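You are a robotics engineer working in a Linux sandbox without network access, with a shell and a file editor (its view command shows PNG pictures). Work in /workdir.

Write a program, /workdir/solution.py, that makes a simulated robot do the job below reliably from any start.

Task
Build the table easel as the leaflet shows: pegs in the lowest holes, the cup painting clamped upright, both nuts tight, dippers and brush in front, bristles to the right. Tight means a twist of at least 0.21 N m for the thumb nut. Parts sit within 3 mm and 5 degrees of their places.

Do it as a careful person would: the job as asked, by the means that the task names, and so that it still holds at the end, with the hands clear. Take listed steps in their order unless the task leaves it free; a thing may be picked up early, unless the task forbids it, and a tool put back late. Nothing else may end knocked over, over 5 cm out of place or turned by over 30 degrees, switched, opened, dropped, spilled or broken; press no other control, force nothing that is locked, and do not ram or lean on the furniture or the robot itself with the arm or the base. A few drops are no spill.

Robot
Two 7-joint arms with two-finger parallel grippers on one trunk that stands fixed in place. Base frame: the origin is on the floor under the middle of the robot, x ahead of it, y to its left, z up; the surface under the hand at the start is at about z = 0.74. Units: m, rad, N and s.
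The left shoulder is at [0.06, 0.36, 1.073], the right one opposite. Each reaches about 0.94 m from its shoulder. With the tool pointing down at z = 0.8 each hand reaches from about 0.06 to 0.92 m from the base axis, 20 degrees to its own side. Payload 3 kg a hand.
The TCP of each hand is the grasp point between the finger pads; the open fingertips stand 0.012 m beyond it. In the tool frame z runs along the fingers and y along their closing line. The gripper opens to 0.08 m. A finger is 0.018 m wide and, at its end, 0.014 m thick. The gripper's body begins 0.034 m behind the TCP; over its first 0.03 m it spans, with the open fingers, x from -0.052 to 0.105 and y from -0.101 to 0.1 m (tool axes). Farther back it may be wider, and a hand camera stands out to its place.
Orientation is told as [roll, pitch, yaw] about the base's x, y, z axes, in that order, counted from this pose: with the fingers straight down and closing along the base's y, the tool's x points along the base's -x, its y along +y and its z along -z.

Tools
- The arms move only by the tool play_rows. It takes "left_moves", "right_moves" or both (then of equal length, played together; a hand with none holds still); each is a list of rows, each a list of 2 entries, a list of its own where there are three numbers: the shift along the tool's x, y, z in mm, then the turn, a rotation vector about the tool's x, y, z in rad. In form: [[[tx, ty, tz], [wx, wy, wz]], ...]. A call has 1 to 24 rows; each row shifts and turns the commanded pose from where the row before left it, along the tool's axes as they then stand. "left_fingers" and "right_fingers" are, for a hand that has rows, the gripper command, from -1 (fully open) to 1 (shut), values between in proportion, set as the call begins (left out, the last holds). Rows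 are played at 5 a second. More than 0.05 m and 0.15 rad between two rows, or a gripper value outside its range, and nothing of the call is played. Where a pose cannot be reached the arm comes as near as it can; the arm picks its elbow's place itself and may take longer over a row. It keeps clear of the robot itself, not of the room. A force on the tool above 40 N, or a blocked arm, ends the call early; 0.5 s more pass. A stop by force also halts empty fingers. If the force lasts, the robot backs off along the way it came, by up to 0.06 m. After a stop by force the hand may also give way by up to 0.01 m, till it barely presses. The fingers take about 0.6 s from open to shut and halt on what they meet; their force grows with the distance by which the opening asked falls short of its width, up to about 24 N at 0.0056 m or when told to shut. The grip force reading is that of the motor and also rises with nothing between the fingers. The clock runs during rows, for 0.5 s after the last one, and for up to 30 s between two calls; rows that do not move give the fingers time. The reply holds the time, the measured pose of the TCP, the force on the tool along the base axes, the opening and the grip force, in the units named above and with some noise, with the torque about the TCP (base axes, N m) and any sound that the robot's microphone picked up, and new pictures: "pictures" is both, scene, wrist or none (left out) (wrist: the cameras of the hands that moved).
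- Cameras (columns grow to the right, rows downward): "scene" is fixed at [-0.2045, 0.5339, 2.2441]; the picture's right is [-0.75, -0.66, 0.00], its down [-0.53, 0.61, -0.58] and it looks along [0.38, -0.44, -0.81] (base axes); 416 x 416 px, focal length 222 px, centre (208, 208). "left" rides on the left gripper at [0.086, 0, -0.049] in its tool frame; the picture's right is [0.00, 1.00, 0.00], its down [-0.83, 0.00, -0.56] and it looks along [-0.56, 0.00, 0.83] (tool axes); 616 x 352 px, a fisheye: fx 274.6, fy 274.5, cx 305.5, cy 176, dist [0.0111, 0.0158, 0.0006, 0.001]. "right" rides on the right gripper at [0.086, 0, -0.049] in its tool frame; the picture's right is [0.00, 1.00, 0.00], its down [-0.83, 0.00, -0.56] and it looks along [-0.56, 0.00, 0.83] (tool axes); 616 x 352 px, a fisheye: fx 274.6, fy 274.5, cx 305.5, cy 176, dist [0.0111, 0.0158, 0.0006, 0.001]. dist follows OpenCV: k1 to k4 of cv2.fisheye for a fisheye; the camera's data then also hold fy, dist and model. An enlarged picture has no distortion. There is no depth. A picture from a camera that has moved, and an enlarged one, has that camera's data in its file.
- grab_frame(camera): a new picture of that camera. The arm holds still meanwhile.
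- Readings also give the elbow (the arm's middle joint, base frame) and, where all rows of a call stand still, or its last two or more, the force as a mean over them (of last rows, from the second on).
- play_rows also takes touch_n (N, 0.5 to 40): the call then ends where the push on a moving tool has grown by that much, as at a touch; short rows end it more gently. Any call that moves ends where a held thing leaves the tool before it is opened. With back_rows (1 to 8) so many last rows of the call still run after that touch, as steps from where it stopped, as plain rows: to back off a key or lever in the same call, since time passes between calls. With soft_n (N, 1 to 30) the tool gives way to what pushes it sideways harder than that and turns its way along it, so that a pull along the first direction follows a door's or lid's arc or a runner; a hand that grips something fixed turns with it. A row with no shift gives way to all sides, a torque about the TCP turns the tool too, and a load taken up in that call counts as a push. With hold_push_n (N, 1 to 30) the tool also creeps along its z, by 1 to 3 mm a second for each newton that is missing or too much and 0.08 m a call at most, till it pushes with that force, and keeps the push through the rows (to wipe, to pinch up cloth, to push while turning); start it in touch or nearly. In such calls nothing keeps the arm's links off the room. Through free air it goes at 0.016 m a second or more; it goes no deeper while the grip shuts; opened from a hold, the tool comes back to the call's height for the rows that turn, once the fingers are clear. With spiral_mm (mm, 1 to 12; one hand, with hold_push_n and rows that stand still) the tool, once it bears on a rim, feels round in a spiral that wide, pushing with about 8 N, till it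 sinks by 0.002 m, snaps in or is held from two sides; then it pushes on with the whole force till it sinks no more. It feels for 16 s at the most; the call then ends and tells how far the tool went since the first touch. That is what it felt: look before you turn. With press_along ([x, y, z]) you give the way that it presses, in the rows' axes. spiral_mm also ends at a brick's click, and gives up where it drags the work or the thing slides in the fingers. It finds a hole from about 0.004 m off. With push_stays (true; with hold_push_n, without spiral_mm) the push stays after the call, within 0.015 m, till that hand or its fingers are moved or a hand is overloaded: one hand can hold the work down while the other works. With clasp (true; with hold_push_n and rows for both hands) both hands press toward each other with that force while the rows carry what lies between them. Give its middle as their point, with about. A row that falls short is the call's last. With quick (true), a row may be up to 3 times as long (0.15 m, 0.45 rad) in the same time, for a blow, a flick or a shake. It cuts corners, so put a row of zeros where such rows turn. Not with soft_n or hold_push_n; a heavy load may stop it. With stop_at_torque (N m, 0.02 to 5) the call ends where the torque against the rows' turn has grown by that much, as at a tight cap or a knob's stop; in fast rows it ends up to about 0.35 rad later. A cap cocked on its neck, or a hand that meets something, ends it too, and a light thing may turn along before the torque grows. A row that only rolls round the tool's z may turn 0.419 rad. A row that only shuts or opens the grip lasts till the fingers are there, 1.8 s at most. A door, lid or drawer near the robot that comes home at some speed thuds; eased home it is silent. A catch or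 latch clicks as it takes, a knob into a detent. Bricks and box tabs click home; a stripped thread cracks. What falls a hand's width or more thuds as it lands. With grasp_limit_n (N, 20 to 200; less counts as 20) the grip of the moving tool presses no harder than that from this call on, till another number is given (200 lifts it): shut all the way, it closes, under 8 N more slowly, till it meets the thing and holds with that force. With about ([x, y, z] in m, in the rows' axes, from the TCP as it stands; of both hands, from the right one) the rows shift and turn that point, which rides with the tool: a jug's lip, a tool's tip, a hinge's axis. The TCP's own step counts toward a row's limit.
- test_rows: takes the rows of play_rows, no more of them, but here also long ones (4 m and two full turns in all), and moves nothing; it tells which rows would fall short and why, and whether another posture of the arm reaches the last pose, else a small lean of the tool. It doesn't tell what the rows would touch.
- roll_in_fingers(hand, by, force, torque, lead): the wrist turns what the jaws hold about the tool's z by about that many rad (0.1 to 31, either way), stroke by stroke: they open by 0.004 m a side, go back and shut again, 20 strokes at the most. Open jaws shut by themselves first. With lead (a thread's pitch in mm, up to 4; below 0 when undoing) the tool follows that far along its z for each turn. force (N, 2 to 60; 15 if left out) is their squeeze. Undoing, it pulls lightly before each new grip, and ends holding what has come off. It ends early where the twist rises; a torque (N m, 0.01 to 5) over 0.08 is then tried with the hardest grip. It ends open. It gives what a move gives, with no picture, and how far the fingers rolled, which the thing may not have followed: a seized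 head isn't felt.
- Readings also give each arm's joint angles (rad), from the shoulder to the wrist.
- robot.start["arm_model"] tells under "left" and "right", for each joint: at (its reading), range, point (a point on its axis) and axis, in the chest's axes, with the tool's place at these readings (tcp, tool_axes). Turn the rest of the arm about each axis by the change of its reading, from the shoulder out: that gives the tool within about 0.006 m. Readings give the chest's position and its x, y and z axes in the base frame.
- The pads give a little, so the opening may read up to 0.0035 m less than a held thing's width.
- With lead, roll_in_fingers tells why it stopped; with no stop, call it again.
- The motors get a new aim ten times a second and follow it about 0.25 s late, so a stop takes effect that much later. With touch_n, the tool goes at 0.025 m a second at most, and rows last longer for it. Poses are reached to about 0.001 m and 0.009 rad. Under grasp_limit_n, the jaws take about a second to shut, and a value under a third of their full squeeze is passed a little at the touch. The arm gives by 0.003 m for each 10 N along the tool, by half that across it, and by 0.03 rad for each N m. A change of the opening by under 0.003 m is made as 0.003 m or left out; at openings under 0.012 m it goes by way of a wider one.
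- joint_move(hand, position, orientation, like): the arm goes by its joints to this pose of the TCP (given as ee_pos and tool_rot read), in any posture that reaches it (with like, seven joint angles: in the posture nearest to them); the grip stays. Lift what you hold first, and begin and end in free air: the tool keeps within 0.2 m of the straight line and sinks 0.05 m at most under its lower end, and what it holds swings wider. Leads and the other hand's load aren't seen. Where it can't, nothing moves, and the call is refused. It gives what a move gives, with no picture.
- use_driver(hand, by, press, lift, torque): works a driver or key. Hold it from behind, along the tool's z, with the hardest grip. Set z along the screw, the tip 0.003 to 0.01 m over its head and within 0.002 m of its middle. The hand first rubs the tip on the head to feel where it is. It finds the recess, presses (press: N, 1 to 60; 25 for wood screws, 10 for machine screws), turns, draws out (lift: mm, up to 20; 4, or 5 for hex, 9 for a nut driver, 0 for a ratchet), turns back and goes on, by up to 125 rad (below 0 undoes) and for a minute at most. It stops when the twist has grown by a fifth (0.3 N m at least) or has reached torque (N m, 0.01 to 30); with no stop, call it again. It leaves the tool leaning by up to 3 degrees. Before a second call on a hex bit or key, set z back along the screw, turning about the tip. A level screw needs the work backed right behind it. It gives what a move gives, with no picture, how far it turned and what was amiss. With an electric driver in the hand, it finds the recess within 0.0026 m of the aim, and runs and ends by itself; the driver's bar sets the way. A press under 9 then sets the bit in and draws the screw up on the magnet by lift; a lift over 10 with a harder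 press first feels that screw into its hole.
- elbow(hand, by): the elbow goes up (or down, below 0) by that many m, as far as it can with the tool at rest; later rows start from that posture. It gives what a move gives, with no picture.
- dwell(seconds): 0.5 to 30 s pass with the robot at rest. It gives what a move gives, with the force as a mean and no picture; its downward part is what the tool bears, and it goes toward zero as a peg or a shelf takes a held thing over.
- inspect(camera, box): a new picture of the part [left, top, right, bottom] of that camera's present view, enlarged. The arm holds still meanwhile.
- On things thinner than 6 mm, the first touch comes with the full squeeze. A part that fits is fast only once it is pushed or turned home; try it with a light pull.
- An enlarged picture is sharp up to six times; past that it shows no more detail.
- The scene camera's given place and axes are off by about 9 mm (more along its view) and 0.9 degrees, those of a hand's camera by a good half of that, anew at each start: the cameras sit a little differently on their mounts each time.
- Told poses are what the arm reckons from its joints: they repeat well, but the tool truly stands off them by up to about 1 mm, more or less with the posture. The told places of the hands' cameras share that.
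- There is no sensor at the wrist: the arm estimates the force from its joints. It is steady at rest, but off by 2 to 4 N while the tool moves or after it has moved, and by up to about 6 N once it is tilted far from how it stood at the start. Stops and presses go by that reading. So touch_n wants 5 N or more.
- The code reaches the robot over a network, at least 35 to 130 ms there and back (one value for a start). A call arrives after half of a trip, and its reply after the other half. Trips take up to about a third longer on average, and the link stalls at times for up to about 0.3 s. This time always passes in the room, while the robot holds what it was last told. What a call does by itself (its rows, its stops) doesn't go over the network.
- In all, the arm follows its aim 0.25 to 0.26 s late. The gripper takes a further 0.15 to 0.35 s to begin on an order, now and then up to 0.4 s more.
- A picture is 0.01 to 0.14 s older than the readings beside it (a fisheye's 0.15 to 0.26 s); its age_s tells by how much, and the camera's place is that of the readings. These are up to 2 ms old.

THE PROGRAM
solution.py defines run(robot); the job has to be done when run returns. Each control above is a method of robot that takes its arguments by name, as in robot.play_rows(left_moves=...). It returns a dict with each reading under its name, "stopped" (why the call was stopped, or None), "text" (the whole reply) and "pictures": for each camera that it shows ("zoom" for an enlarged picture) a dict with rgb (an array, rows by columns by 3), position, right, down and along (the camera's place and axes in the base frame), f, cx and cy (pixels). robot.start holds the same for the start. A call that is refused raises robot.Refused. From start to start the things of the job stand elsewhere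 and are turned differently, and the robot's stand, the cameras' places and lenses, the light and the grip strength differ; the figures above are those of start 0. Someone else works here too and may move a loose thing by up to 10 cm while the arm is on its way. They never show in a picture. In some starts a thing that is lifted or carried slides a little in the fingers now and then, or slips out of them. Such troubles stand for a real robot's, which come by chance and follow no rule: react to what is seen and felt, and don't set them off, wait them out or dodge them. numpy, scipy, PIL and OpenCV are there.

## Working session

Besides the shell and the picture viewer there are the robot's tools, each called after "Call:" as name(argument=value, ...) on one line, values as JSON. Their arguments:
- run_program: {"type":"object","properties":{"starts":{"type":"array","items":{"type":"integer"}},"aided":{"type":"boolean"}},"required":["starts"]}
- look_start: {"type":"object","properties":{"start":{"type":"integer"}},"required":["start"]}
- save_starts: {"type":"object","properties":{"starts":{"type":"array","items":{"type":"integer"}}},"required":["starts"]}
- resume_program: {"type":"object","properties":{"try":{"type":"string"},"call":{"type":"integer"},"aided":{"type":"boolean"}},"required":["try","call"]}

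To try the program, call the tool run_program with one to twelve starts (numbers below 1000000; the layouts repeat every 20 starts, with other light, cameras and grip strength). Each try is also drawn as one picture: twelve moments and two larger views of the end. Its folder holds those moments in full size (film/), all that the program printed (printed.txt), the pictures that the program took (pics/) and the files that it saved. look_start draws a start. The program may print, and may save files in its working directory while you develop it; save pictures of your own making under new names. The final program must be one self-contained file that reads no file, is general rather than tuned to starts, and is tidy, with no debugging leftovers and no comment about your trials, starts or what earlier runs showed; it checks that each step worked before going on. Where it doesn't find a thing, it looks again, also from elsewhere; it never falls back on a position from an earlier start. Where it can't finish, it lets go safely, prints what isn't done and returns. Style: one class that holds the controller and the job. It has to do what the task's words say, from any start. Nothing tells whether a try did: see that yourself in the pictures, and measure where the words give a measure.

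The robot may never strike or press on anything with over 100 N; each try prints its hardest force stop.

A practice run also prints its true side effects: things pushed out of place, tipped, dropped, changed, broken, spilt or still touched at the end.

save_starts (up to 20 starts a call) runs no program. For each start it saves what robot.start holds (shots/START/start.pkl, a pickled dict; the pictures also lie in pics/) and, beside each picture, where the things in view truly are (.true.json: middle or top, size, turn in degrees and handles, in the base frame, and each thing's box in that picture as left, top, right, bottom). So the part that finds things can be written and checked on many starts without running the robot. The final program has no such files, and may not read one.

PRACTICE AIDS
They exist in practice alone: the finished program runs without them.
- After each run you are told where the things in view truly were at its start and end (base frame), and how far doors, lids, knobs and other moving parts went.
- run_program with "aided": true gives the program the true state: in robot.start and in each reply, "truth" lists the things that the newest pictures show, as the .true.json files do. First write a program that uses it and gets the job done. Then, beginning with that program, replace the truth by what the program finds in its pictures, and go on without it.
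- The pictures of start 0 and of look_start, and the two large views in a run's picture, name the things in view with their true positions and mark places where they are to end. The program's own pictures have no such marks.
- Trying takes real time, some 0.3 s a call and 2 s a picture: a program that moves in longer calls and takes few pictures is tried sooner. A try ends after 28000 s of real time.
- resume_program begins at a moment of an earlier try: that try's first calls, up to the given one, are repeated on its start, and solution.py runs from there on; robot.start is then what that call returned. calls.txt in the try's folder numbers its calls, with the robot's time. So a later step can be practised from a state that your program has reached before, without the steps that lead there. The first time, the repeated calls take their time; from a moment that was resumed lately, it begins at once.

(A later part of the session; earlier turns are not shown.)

View /tmp/m0.png

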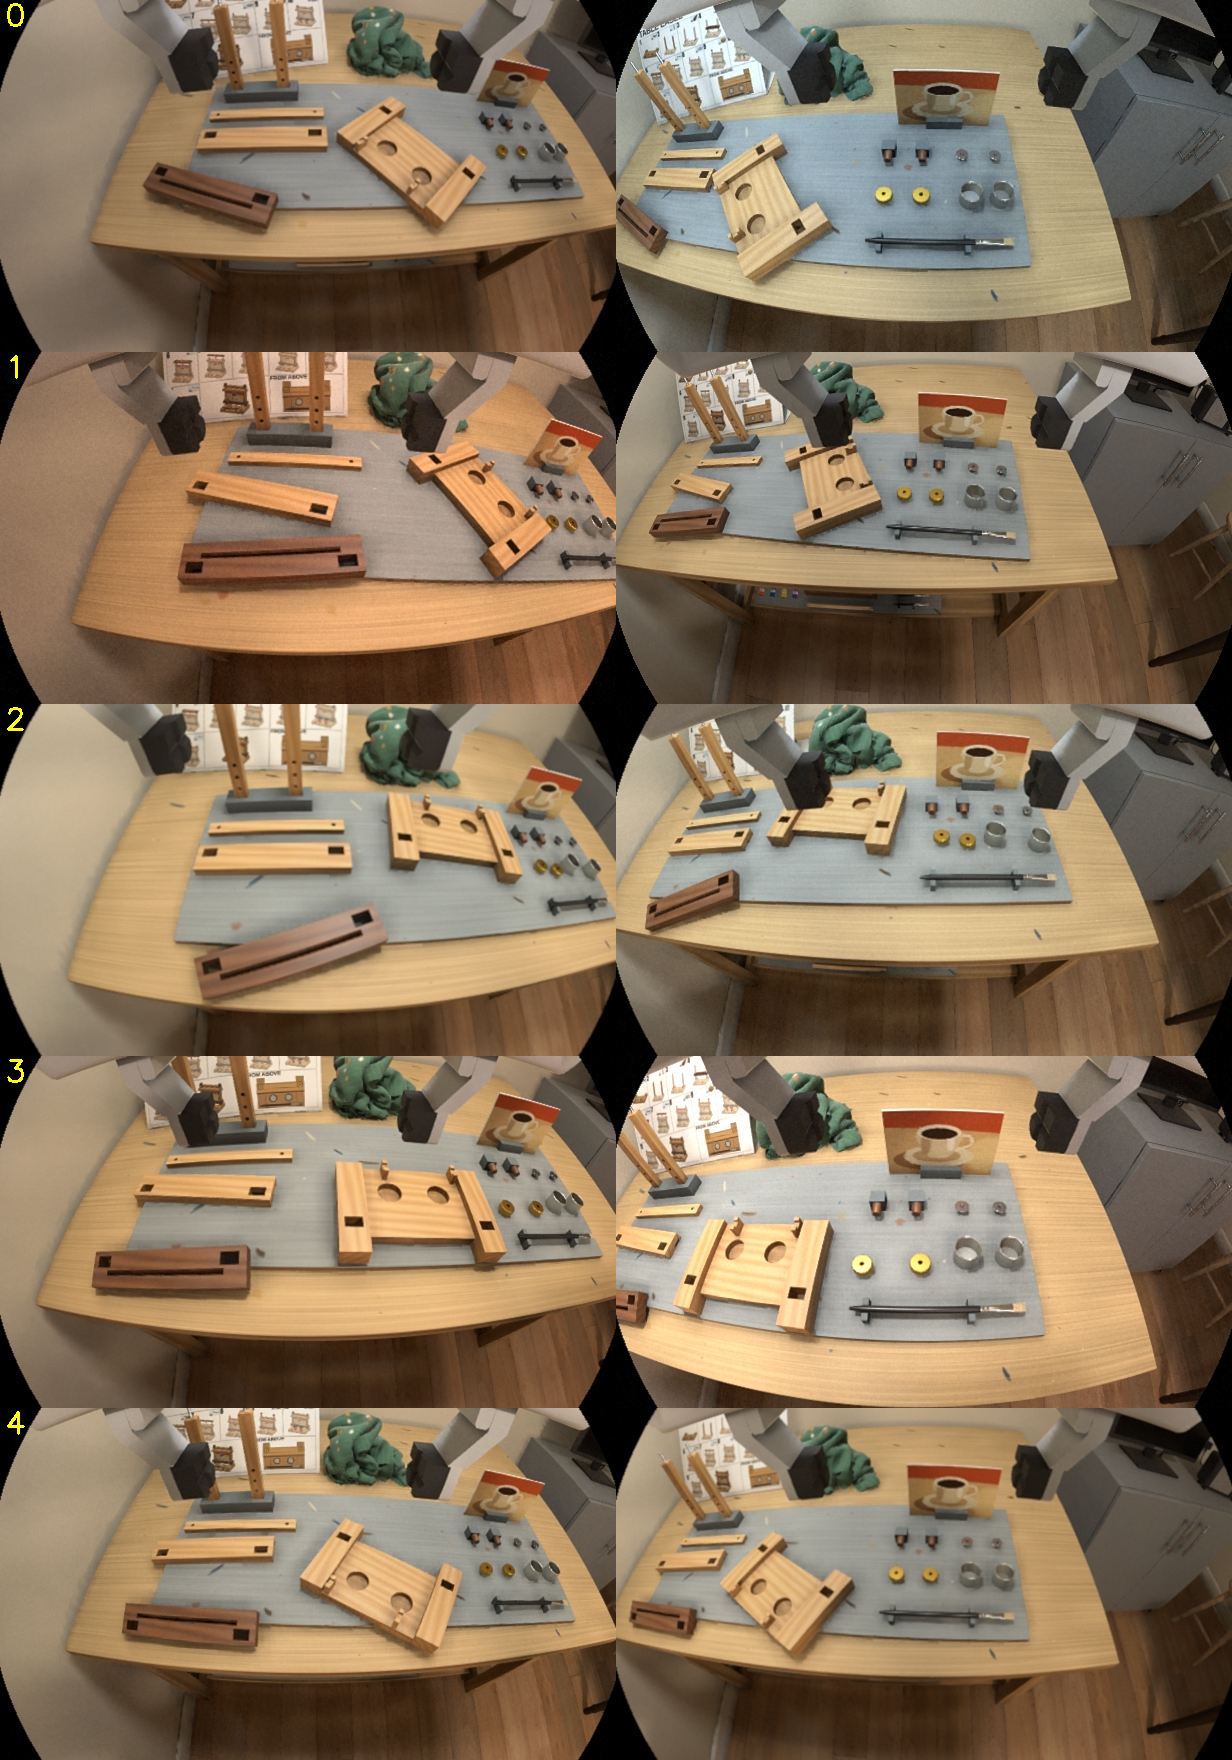

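View /tmp/m5.png

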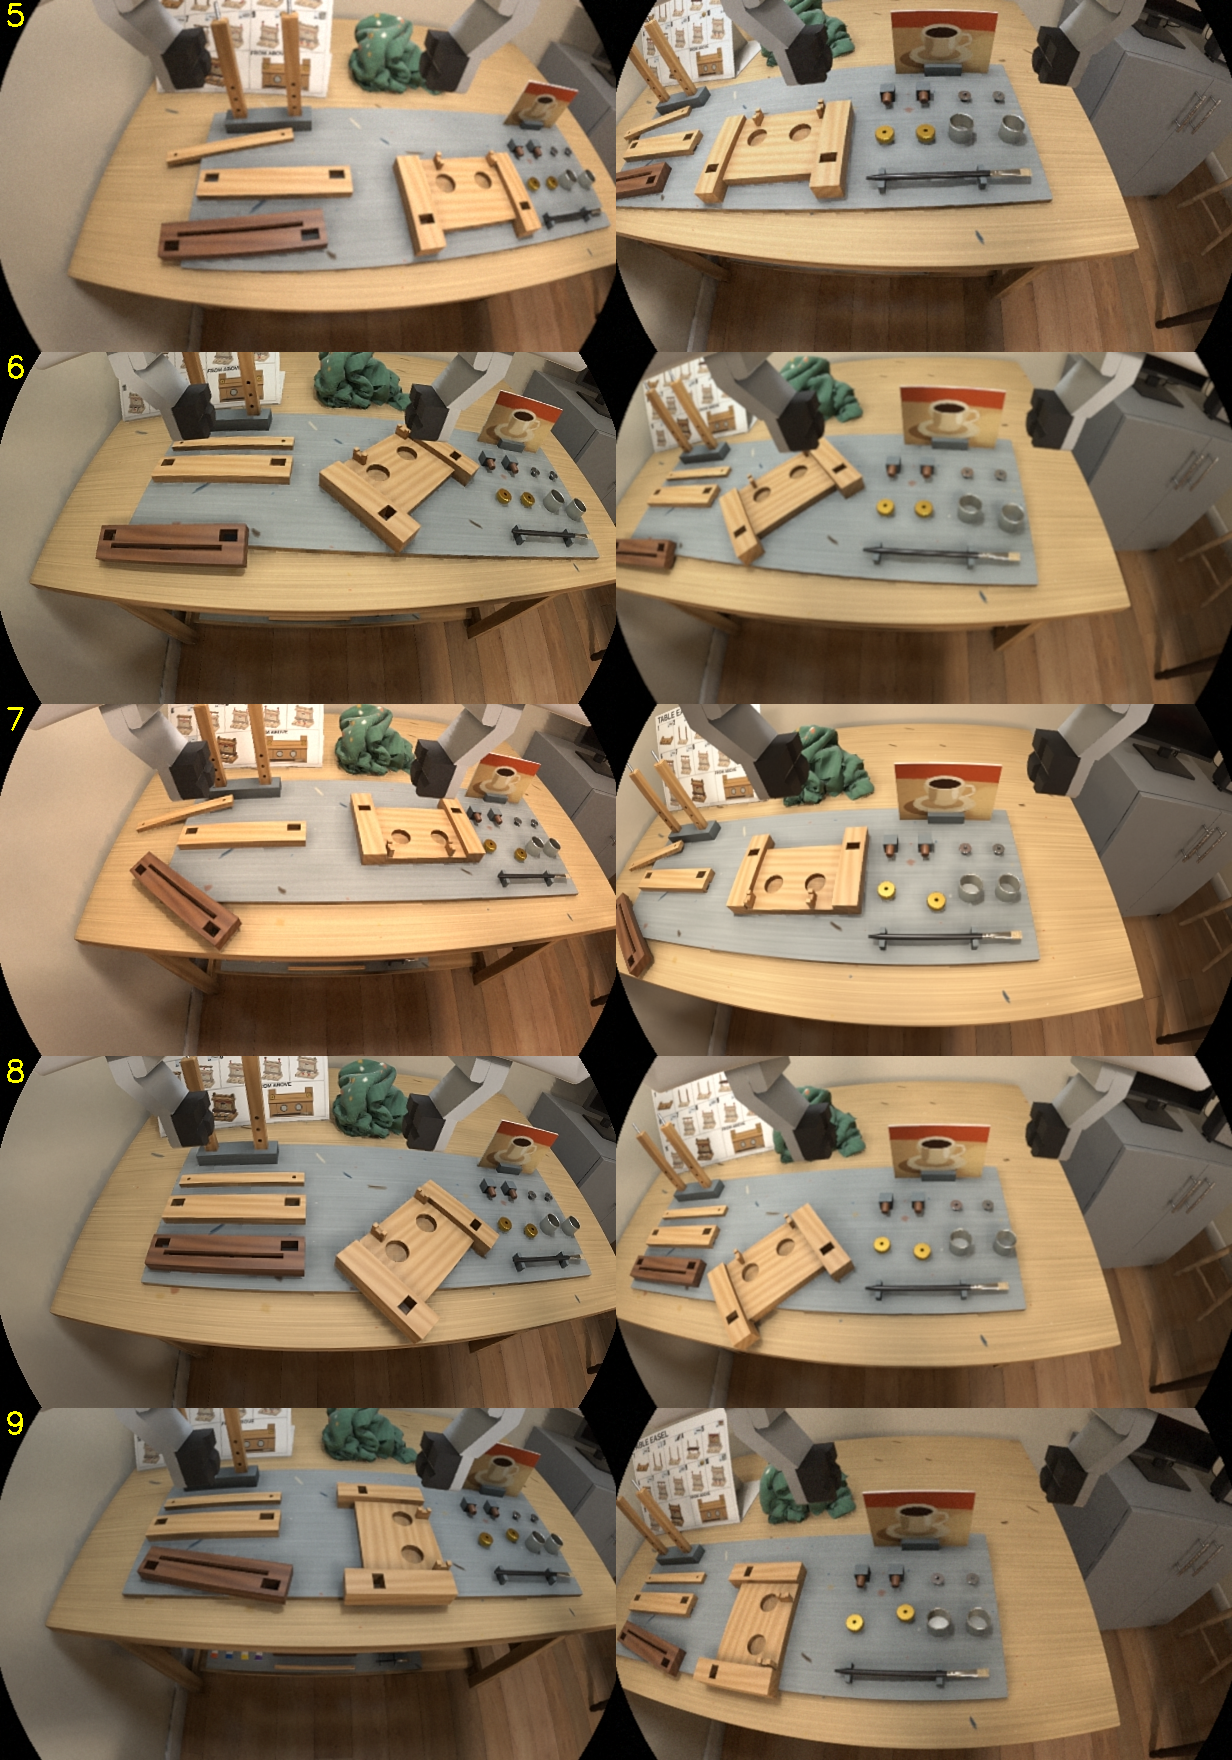

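View /tmp/m10.png

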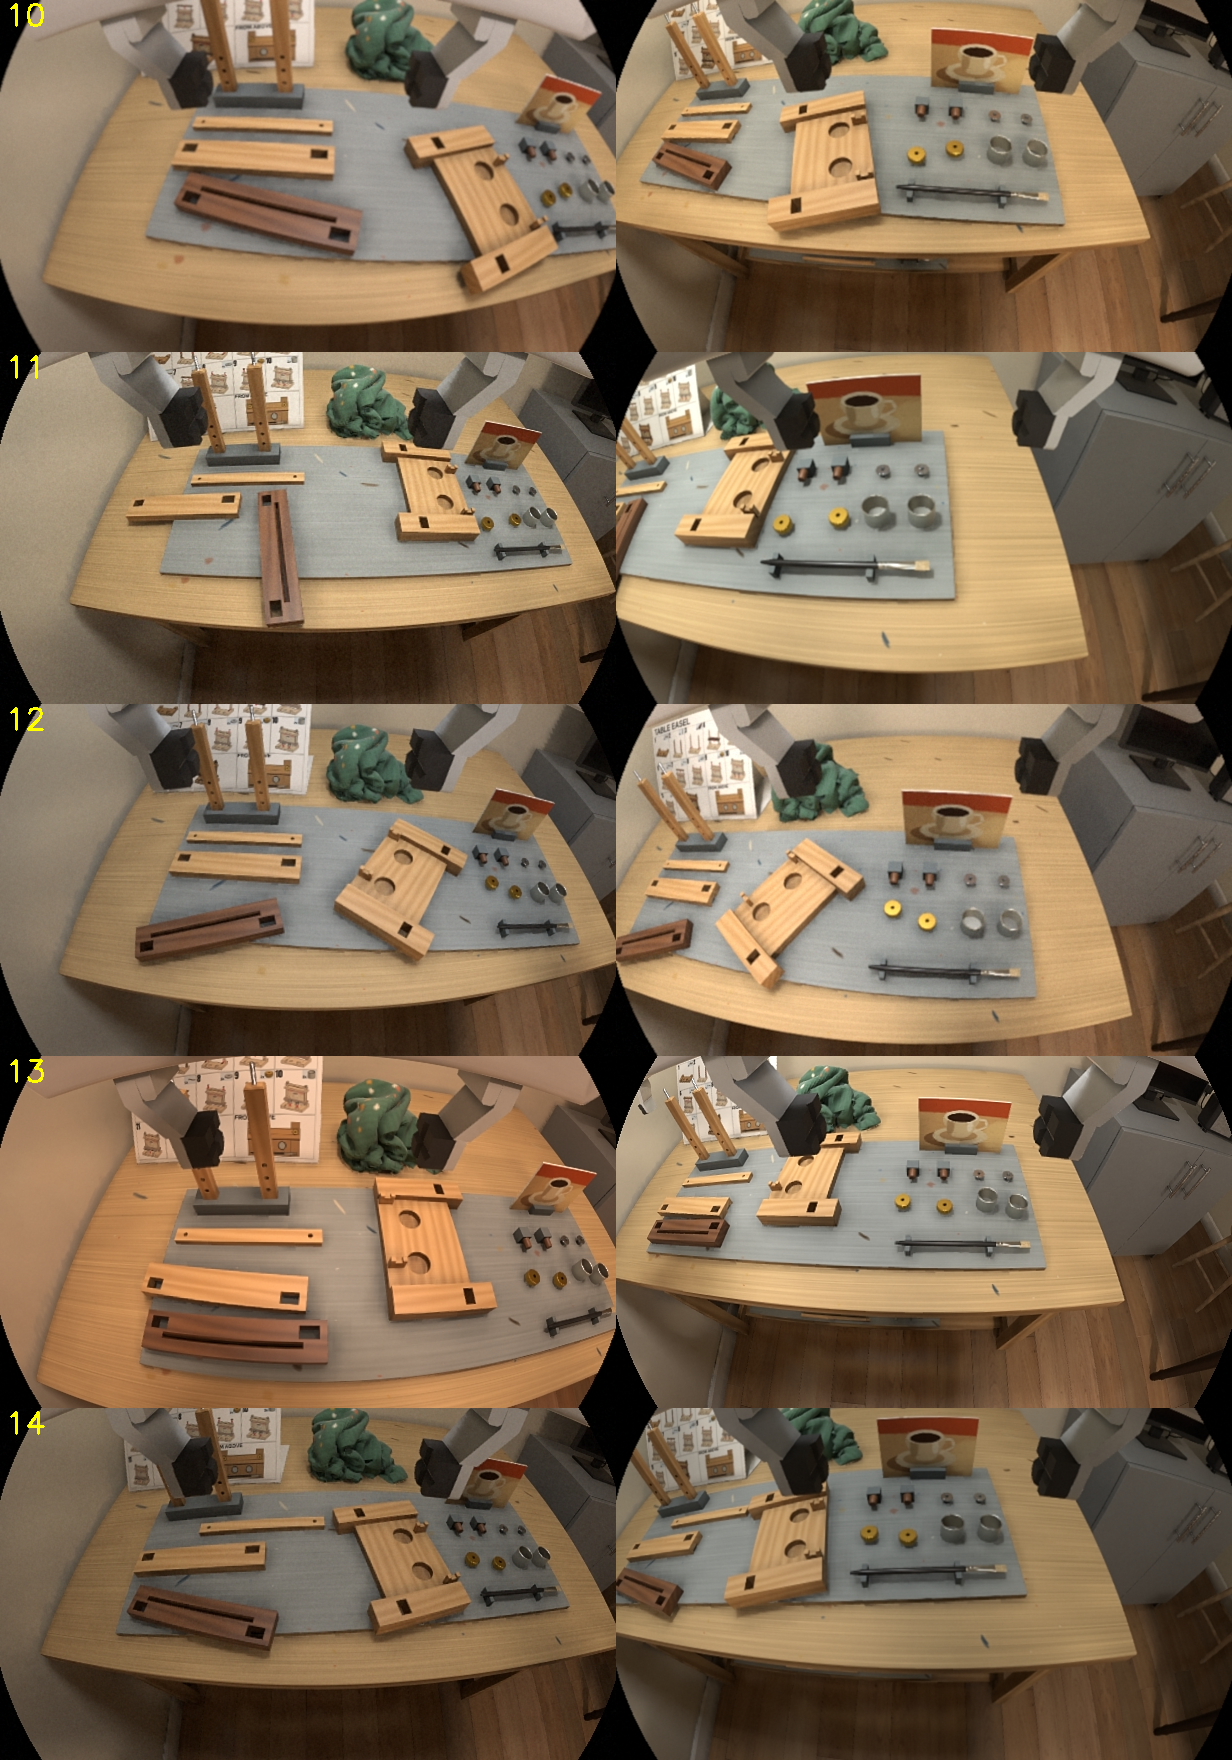

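View /tmp/m15.png

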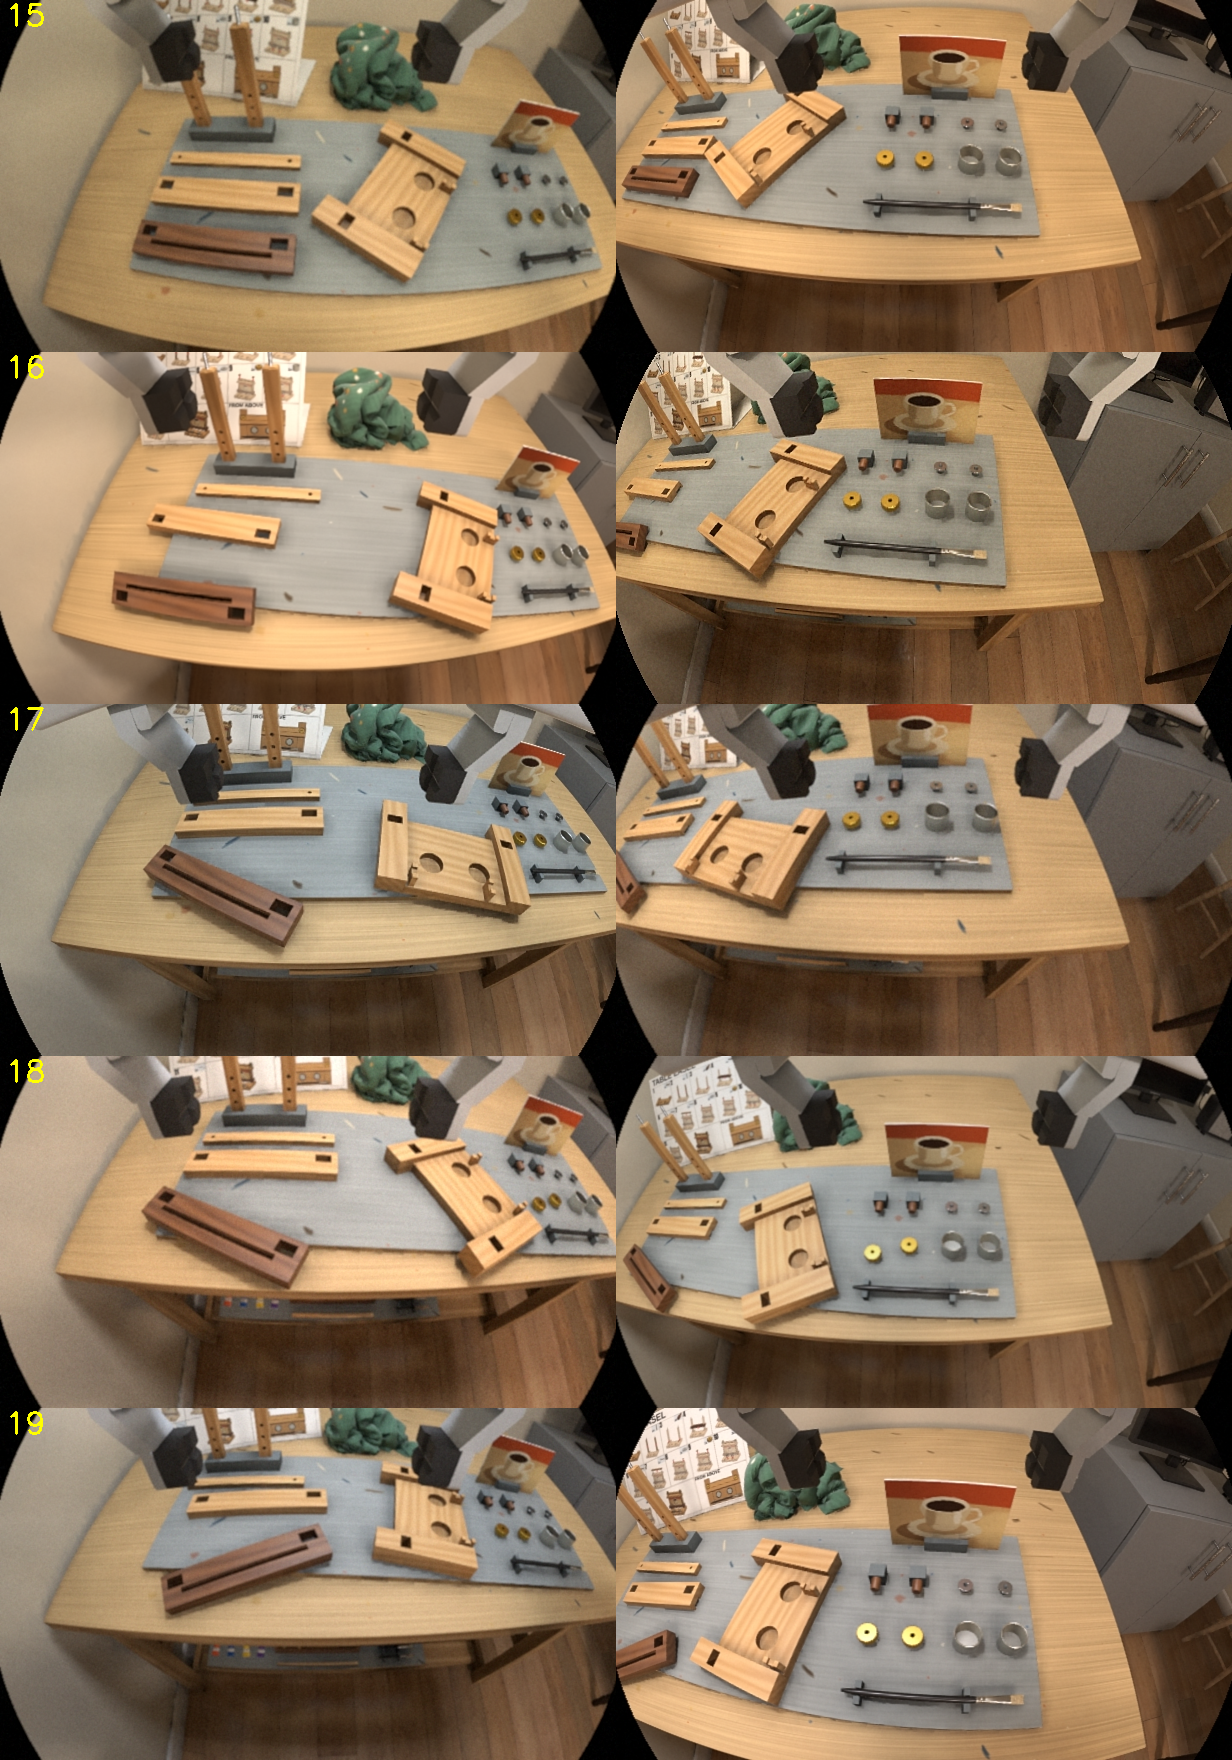

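```bash
cd /workdir; cat > /tmp/tab.py <<'E'
import json,numpy as np
for s in range(20):
    d={}
    for c in ['scene','right','left']:
        for t in json.load(open(f'shots/{s}/pics/000_{c}.true.json'))['things']:
            d[(t['name'],tuple(t['centre']))]=t
    L=list(d.values())
    P=[t for t in L if 'painting' in t['name']][0]
    a=np.radians(P['yaw']+90); R=np.array([[np.cos(a),np.sin(a)],[-np.sin(a),np.cos(a)]])
    o=np.array(P['centre'][:2])
    out=f"{s:2d} P{o} {P['yaw']:.0f} "
    for n in ['foot','ledge$','clamp','rail','upright','brush']:
        for t in L:
            if (n[-1]=='$' and t['name'].endswith(n[:-1])) or n in t['name']:
                q=R@(np.array(t['centre'][:2])-o)*1000
                out+=f"|{n[:2]} {q[0]:.0f},{q[1]:.0f},{t['yaw']-P['yaw']:.0f}"+(f" t{t['tilt']}" if t['tilt'] else '')
    print(out)
E
python3 /tmp/tab.py
```

```text
 0 P[ 0.886 -0.195] -90 |fo -186,317,-49|le -262,680,-16|cl -147,596,0|ra -75,595,0|up -8,660,0|up -8,560,0|br -250,11,0
 1 P[ 0.864 -0.322] -95 |fo -140,266,120|le -279,601,189|cl -166,640,170|ra -79,595,0|up -12,661,0|up -12,560,0|br -251,9,0
 2 P[ 0.896 -0.355] -90 |fo -101,279,172|le -302,559,18 t9|cl -150,595,0|ra -79,595,0|up -12,660,0|up -11,560,0|br -250,9,0
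 3 P[ 0.891 -0.293] -91 |fo -203,287,179|le -303,641,4 t15|cl -157,621,176|ra -80,595,0|up -14,660,0|up -14,560,0|br -249,9,0
 4 P[ 0.868 -0.258] -92 |fo -205,317,-29|le -299,643,180 t19|cl -145,634,182|ra -78,595,0|up -11,660,0|up -11,560,0|br -249,9,0
 5 P[ 0.886 -0.18 ] -88 |fo -194,272,182|le -243,639,186|cl -152,594,0|ra -69,681,11|up -14,660,0|up -13,560,0|br -250,9,0
 6 P[ 0.864 -0.332] -93 |fo -144,288,223|le -294,641,3 t15|cl -144,596,0|ra -72,595,0|up -5,660,0|up -5,559,0|br -250,12,0
 7 P[ 0.895 -0.29 ] -90 |fo -131,261,2|le -280,685,147|cl -148,595,0|ra -72,743,11 t5|up -10,660,0|up -10,560,0|br -250,10,0
 8 P[ 0.889 -0.254] -90 |fo -227,286,221|le -238,594,0|cl -150,594,0|ra -79,595,0|up -12,660,0|up -12,560,0|br -250,9,0
 9 P[ 0.879 -0.185] -90 |fo -180,295,90|le -252,571,170|cl -149,595,0|ra -78,595,0|up -11,660,0|up -11,560,0|br -250,9,0
10 P[ 0.851 -0.277] -94 |fo -193,251,107|le -229,561,170|cl -143,596,0|ra -72,595,0|up -4,660,0|up -5,560,0|br -249,12,0
11 P[ 0.893 -0.263] -90 |fo -100,228,89|le -246,517,99|cl -153,717,1|ra -80,595,0|up -13,660,0|up -13,560,0|br -250,9,0
12 P[ 0.875 -0.215] -93 |fo -159,283,237|le -276,614,199|cl -144,596,0|ra -73,595,0|up -6,660,0|up -6,560,0|br -250,12,0
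13 P[ 0.878 -0.278] -91 |fo -90,305,269|le -240,593,0|cl -169,619,177|ra -81,595,0|up -15,660,0|up -14,560,0|br -250,8,0
14 P[ 0.904 -0.188] -87 |fo -164,254,100|le -257,575,167|cl -147,596,0|ra -71,487,0|up -8,660,0|up -9,560,0|br -250,10,0
15 P[ 0.869 -0.26 ] -93 |fo -126,321,56|le -236,594,0|cl -149,595,0|ra -77,595,0|up -11,659,0|up -10,560,0|br -250,9,0
16 P[ 0.849 -0.399] -95 |fo -175,249,71|le -294,677,182 t21|cl -158,661,176|ra -79,594,0|up -13,659,0|up -12,560,0|br -251,9,0
17 P[ 0.893 -0.306] -90 |fo -217,273,-13|le -276,624,-26|cl -144,596,0|ra -73,595,0|up -5,660,0|up -6,560,0|br -250,12,0
18 P[ 0.845 -0.262] -93 |fo -186,269,116|le -282,630,-21|cl -151,594,0|ra -80,595,0|up -14,660,0|up -13,560,0|br -251,9,0
19 P[ 0.876 -0.273] -93 |fo -149,267,80|le -287,549,23 t9|cl -142,557,3|ra -74,596,0|up -8,661,0|up -7,560,0|br -250,11,0
```

```bash
cd /workdir; cat > solution.py <<'E'
import numpy as np, cv2
from scipy.spatial.transform import Rotation as Rot
R0=np.diag([-1.,1,-1])
def RR(rpy): return Rot.from_euler('xyz',rpy).as_matrix()@R0
def run(robot):
    s=robot.start
    print(s.keys())
    def go(s,h,p,rpy,pic='wrist'):
        p0=np.array(s[h+'_ee_pos']);Ra=RR(s[h+'_tool_rot']);Rb=RR(rpy)
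        w=Rot.from_matrix(Ra.T@Rb).as_rotvec()
        n=int(max(np.linalg.norm(np.array(p)-p0)/0.04,np.linalg.norm(w)/0.12))+1
        rows=[];R=Ra
        for i in range(n):
            rows.append([(R.T@(np.array(p)-p0)/n*1000).tolist(),(w/n).tolist()])
            R=R@Rot.from_rotvec(w/n).as_matrix()
        r=robot.play_rows(**{h+'_moves':rows},pictures=pic)
        print(r['text'])
        return r
    r=go(s,'left',[0.80,0.42,1.12],[0,-0.35,0])
    print(r.keys())
    r=robot.inspect(camera='left',box=[200,120,420,340])
    print(r.keys(),r['text'],{k:(v if k!='rgb' else v.shape) for k,v in r['pictures']['zoom'].items()})
    r=go(robot.dwell(seconds=0.5),'left',[0.95,0.42,1.12],[0,-0.35,0])
    r=robot.inspect(camera='left',box=[200,60,420,280])
    r=robot.inspect(camera='left',box=[150,0,460,310])
E
```

```text
(no output)
```

Call:
run_program(starts=[0], aided=true)

```text
start 0: the program ran to its end; ended at 5 s after 6 calls; force stops 0; side effects: none; picture: runs/003_start0/film.png
truly, at the start (base frame, m): easel foot middle [0.7, 0.122, 0.771], turned -139.0 degrees; easel upright middle [0.878, 0.465, 0.877], turned -90.0 degrees; ledge peg middle [0.802, -0.095, 0.768], turned -90.0 degrees; thick washer middle [0.801, -0.225, 0.763], turned -90.0 degrees; small steel dipper middle [0.714, -0.233, 0.767], turned -11.0 degrees; easel upright middle [0.878, 0.365, 0.877], turned -90.0 degrees; ledge peg middle [0.802, -0.155, 0.768], turned -90.0 degrees; thick washer middle [0.801, -0.285, 0.763], turned -90.0 degrees; small steel dipper middle [0.716, -0.284, 0.767], turned -90.0 degrees; dark easel ledge middle [0.624, 0.485, 0.763], turned -106.0 degrees; small cup painting middle [0.886, -0.195, 0.817], turned -90.0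 degrees; easel clamp bar middle [0.739, 0.401, 0.761], turned -90.0 degrees; easel head rail middle [0.811, 0.4, 0.758], turned -90.0 degrees; black study brush middle [0.636, -0.184, 0.768], turned -90.0 degrees; thumb nut middle [0.716, -0.094, 0.76], turned -90.0 degrees; thumb nut middle [0.716, -0.154, 0.76], turned -90.0 degrees
truly, at the end (base frame, m): easel foot middle [0.7, 0.122, 0.771], turned -139.0 degrees; easel upright middle [0.878, 0.465, 0.877], turned -90.0 degrees; ledge peg middle [0.802, -0.095, 0.768], turned -90.0 degrees; thick washer middle [0.801, -0.225, 0.763], turned -90.0 degrees; small steel dipper middle [0.714, -0.233, 0.767], turned -11.0 degrees; easel upright middle [0.878, 0.365, 0.877], turned -90.0 degrees; ledge peg middle [0.802, -0.155, 0.768], turned -90.0 degrees; thick washer middle [0.801, -0.285, 0.763], turned -90.0 degrees; small steel dipper middle [0.716, -0.284, 0.767], turned -90.0 degrees; dark easel ledge middle [0.624, 0.485, 0.763], turned -106.0 degrees; small cup painting middle [0.886, -0.195, 0.817], turned -90.0 degrees; easel clamp bar middle [0.739, 0.401, 0.761], turned -90.0 degrees; easel head rail middle [0.811, 0.4, 0.758], turned -90.0 degrees; black study brush middle [0.636, -0.184, 0.768], turned -90.0 degrees; thumb nut middle [0.716, -0.094, 0.76], turned -90.0 degrees; thumb nut middle [0.716, -0.154, 0.76], turned -90.0 degrees
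ft_ee_pos: [0.7991, 0.4213, 1.1206]
left_tool_rot: [0.0, -0.346, -0.002]
left_contact_force: [-1.0, 1.3, 2.0]
left_ft_torque: [-0.25, -0.01, -0.2]
left_width: 0.08
left_grasp_force: 0.1
left_joint angles: [-0.068, 0.401, -0.024, 1.499, 0.052, 0.897, -0.117]
left_elbow: [0.259, 0.376, 1.3319]
right_ee_pos: [0.5783, -0.1688, 1.0919]
right_tool_rot: [0.0, 0.0, 0.0]
right_contact_force: [-0.4, 0.0, 1.6]
right_ft_torque: [0.08, 0.0, -0.03]
right_width: 0.08
right_grasp_force: 0.0
right_joint angles: [0.284, 0.0, 0.07, 2.014, 0.0, 1.126, 0.354]
right_elbow: [0.1369, -0.331, 1.389]
left joints allow a turn about the tool's z of: [3.665, -2.269]
chest position: [-0.0003, -0.0002, 1.073]
chest axes: [[1.0, 0.0, 0.0003], [0.0, 1.0, 0.0001], [-0.0003, -0.0001, 1.0]]
dict_keys(['stopped', 'text', 'time_s', 'left_ee_pos', 'left_tool_rot', 'left_contact_force', 'left_ft_torque', 'left_width', 'left_grasp_force', 'left_joint angles', 'left_elbow', 'right_ee_pos', 'right_tool_rot', 'right_contact_force', 'right_ft_torque', 'right_width', 'right_grasp_force', 'right_joint angles', 'right_elbow', "left joints allow a turn about the tool's z of", 'chest position', 'chest axes', 'truth', 'pictures'])
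dict_keys(['stopped', 'text', '2.33 times; it has an f, cx and cy of its own', 'truth', 'pictures']) 2.33 times; it has an f, cx and cy of its own {'position': array([0.7015, 0.4209, 1.1374]), 'right': array([0.0024, 1.    , 0.0011]), 'down': array([ 0.5872, -0.0023,  0.8094]), 'along': array([ 0.8094, -0.0014, -0.5872]), 'f': 640.1, 'cx': 293.6, 'cy': 147.3, 'age_s': 0.227, 'rgb': (616, 616, 3)}
time_s: 5.0
left_ee_pos: [0.8987, 0.4204, 1.1203]
left_tool_rot: [0.0, -0.351, -0.001]
left_contact_force: [-1.2, 0.1, 1.8]
left_ft_torque: [-0.05, 0.18, -0.16]
left_width: 0.08
left_grasp_force: 0.0
left_joint angles: [-0.072, 0.997, -0.019, 0.503, 0.045, 1.293, -0.086]
left_elbow: [0.369, 0.3841, 1.175]
left hand out of reach, approached as far as the arm can: row 3 (row 3: the arm is stretched; short by 0.014 m and 0.0 rad)
right_ee_pos: [0.5788, -0.1689, 1.0917]
right_tool_rot: [0.0, 0.0, 0.0]
right_contact_force: [0.0, 0.5, 1.1]
right_ft_torque: [0.12, -0.23, -0.17]
right_width: 0.08
right_grasp_force: 0.1
right_joint angles: [0.284, 0.0, 0.07, 2.014, 0.0, 1.127, 0.354]
right_elbow: [0.1369, -0.331, 1.389]
left joints allow a turn about the tool's z of: [3.665, -2.094]
chest position: [0.0001, 0.0, 1.073]
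chest axes: [[1.0, 0.0, -0.0001], [0.0, 1.0, -0.0001], [0.0001, 0.0001, 1.0]]
```

```bash
cd /workdir; ls -R runs/003_start0; cat runs/003_start0/calls.txt; head -c 600 runs/003_start0/printed.txt
```

```text
runs/003_start0:
calls.txt
film
film.png
pics
printed.txt
solution.py

runs/003_start0/film:
00_0s.png
01_0s.png
02_0s.png
03_5s.png
04_5s.png
05_5s.png
06_5s.png
07_5s.png
08_5s.png
09_5s.png
10_5s.png
11_5s.png

runs/003_start0/pics:
000_left.json
000_left.png
000_right.json
000_right.png
000_scene.json
000_scene.png
001_left.json
001_left.png
002_zoom.json
002_zoom.png
004_left.json
004_left.png
006_zoom.json
006_zoom.png
007_zoom.json
007_zoom.png
1 2.4 s play_rows
2 2.5 s inspect
3 3.6 s dwell
4 5.0 s play_rows
5 5.2 s inspect
6 5.3 s inspect
dict_keys(['stopped', 'text', 'time_s', 'left_ee_pos', 'left_tool_rot', 'left_contact_force', 'left_ft_torque', 'left_width', 'left_grasp_force', 'left_joint angles', 'left_elbow', 'right_ee_pos', 'right_tool_rot', 'right_contact_force', 'right_ft_torque', 'right_width', 'right_grasp_force', 'right_joint angles', 'right_elbow', 'chest position', 'chest axes', 'truth', 'pictures', 'arm_model'])
time_s: 2.4
left_ee_pos: [0.7991, 0.4213, 1.1206]
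left_tool_rot: [0.0, -0.346, -0.002]
left_contact_force: [-1.0, 1.3, 2.0]
left_ft_torque: [-0.25, -0.01, -0.2]
left_width: 0.08
left_grasp_force: 0.1
lef
```

View /workdir/runs/003_start0/film.png

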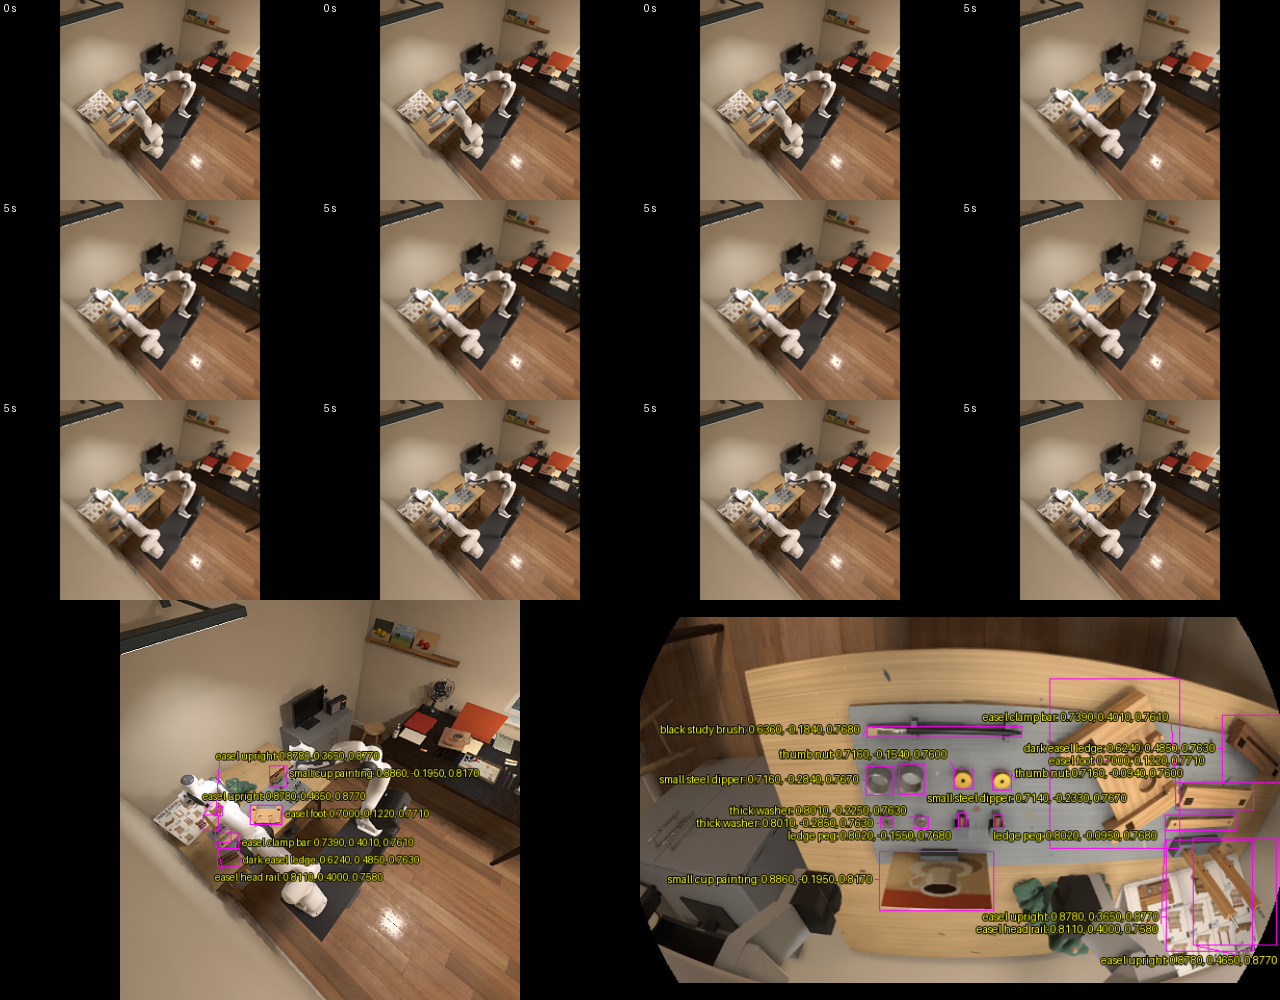

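```bash
cd /workdir; python3 -c "
import cv2,numpy as np
d='runs/003_start0/pics/'
a=[cv2.rotate(cv2.imread(d+n+'.png'),cv2.ROTATE_180) for n in ['002_zoom','006_zoom','007_zoom']]
b=[cv2.rotate(cv2.imread(d+n+'.png'),cv2.ROTATE_180) for n in ['001_left','004_left']]
cv2.imwrite('/tmp/a.png',np.vstack([np.hstack(a[:2]),np.hstack([a[2],np.vstack(b)[:616]])]))"
```

```text
(no output)
```

View /tmp/a.png

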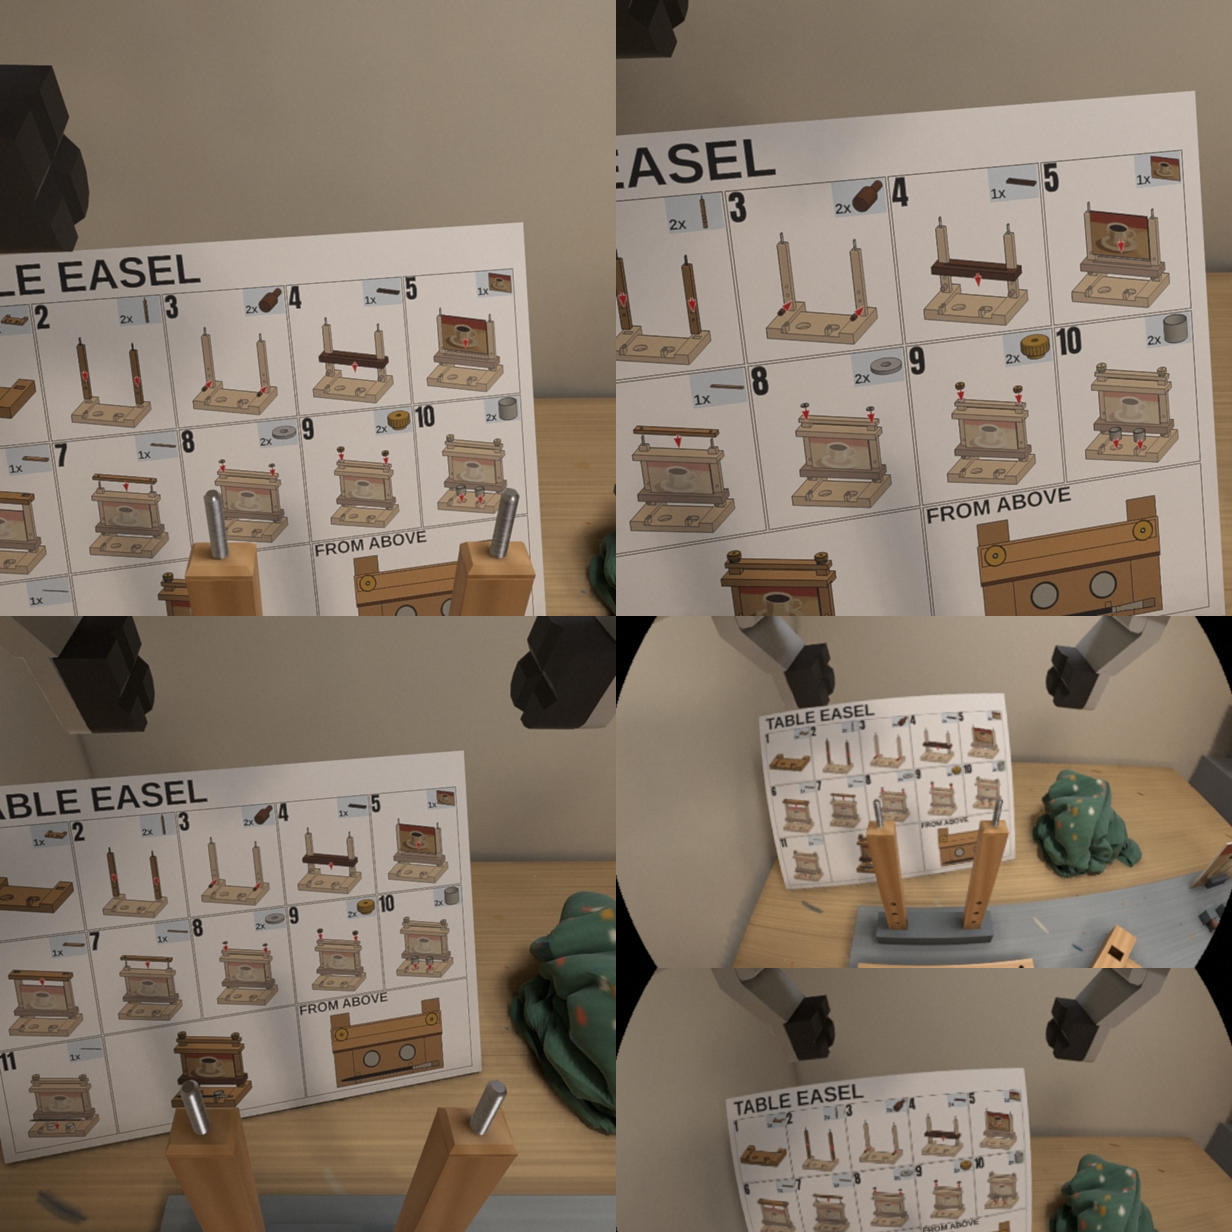

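```bash
mkdir -p /workdir/dev; cd /workdir; cat > dev/xlib.py <<'E'
import numpy as np, cv2, json, os, pickle, time
from scipy.spatial.transform import Rotation as Rot
R0=np.diag([-1.,1,-1])
def RR(rpy): return Rot.from_euler('xyz',rpy).as_matrix()@R0
def ori(yaw=0,pitch=0,roll=0):
    "deg; pitch>0: fingers lean forward (away from camera side)"
    return RR(np.radians([roll,-pitch,yaw]))
class X:
    def __init__(s,robot):
        s.r=robot; s.s=dict(robot.start); s.log=[]; s.n=0
    def up(s,r):
        s.s.update({k:v for k,v in r.items() if k!='pictures'})
        for l in r['text'].split('\n'):
            if not any(l.startswith(k) for k in ('left_','right_','time_s','chest','left joints','right joints')) and 'times; it has' not in l: print('   >>',l)
        if r.get('stopped'): print('   STOP',r['stopped'])
        return r
    def pose(s,h): return np.array(s.s[h+'_ee_pos']),RR(s.s[h+'_tool_rot'])
    def show(s,h,tag=''):
        print(tag,h,'t',s.s['time_s'],'p',s.s[h+'_ee_pos'],'r',s.s[h+'_tool_rot'],'F',s.s[h+'_contact_force'],'T',s.s[h+'_ft_torque'],'w',s.s[h+'_width'],s.s[h+'_grasp_force'],'q',s.s[h+'_joint angles'])
    def go(s,h,p=None,R=None,step=0.04,grip=None,**kw):
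        p0,Ra=s.pose(h)
        p=p0 if p is None else np.array(p,float); R=Ra if R is None else R
        w=Rot.from_matrix(Ra.T@R).as_rotvec()
        n=int(max(np.linalg.norm(p-p0)/step,np.linalg.norm(w)/0.13))+1
        rows=[];Rc=Ra
        for i in range(n):
            rows.append([(Rc.T@(p-p0)/n*1000).tolist(),(w/n).tolist()])
            Rc=Rc@Rot.from_rotvec(w/n).as_matrix()
        if grip is not None: kw[h+'_fingers']=grip
        for i in range(0,n,24):
            r=s.up(s.r.play_rows(**{h+'_moves':rows[i:i+24]},**kw))
            if r['stopped']: break
        return r
    def grip(s,h,g,**kw):
        return s.up(s.r.play_rows(**{h+'_moves':[[[0,0,0],[0,0,0]]],h+'_fingers':g},**kw))
    def keep(s,h,p,tag):
        p=dict(p); p['tag']=tag; p['hand']=h; p['tcp'],p['R']=s.pose(h); p['width']=s.s[h+'_width']
        p['state']={k:v for k,v in s.s.items() if k not in('pictures','text','arm_model')}
        pickle.dump(p,open(f'p{s.n:03d}_{tag}.pkl','wb')); s.n+=1
        return p
    def frame(s,h,tag):
        r=s.up(s.r.grab_frame(camera=h)); s.last=r['pictures'][h]
        return s.keep(h,r['pictures'][h],tag)
    def zoom(s,h,box,tag):
        r=s.up(s.r.inspect(camera=h,box=[int(b) for b in box]))
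        p=r['pictures']['zoom']; p['box']=box
        return s.keep(h,p,tag)
    def pix(s,h,P):
        p,R=s.pose(h); q=R.T@(np.array(P)-p)-np.array([.086,0,-.049])
        c=np.array([q[1],q@[-.8275,0,-.5615],q@[-.5615,0,.8275]])
        r=np.hypot(c[0],c[1]); th=np.arctan2(r,c[2]); td=th*(1+.0111*th**2+.0158*th**4)
        return np.array([305.5,176])+274.6*td*c[:2]/max(r,1e-9),np.linalg.norm(c)
    def zoomat(s,h,P,size,tag):
        u,d=s.pix(h,P); k=max(274.6*size/d/2,30)
        return s.zoom(h,[max(0,u[0]-k),max(0,u[1]-k),min(616,u[0]+k),min(352,u[1]+k)],tag)
    def lookat(s,h,P,dist,R):
        along=R@np.array([-.5615,0,.8275])
        return s.go(h,np.array(P)-dist*along-R@np.array([.086,0,-.049]),R)
    def things(s,name):
        t=s.s['truth']; t=t['things'] if isinstance(t,dict) and 'things' in t else t
        return [a for a in t if name in a['name']]
E
cat > dev/mk.sh <<'E'
#!/bin/bash
cat /workdir/dev/xlib.py /workdir/dev/$1 > /workdir/solution.py
E
chmod +x dev/mk.sh
cat > dev/e1.py <<'E'
def run(robot):
    print(os.getcwd(), os.path.exists('/workdir/dev/xlib.py'), os.cpu_count(), type(robot.start['truth']), str(robot.start['truth'])[:300])
    x=X(robot); h='left'
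    x.go(h,[0.7,0.3,1.12]); x.go(h,[0.88,0.42,1.12],ori(0,15)); x.frame(h,'leaf')
    for b in ([300,20,420,140],[380,20,500,140],[220,20,340,140],[300,120,420,240],[380,120,500,240],[220,120,340,240]):
        x.zoom(h,b,'leaf')
    # gripper seen by the other hand
    x.go(h,[0.6,0.25,1.12],ori(0,0)); 
    x.go('right',[0.6,-0.1,1.2],ori(90,50)); x.show('right'); x.frame('right','grip')
    x.zoomat('right',[0.57,0.25,1.2],0.35,'grip')
    x.go(h,None,ori(90,0)); x.zoomat('right',[0.6,0.22,1.2],0.35,'grip')
    x.go(h,None,ori(-90,0)); x.zoomat('right',[0.6,0.28,1.2],0.35,'grip')
    x.grip(h,1); x.zoomat('right',[0.6,0.28,1.2],0.35,'grip')
    x.go(h,None,ori(0,0)); x.zoomat('right',[0.57,0.25,1.2],0.35,'grip')
    x.frame(h,'closed')
    x.grip(h,-1)
E
dev/mk.sh e1.py
```

```text
(no output)
```

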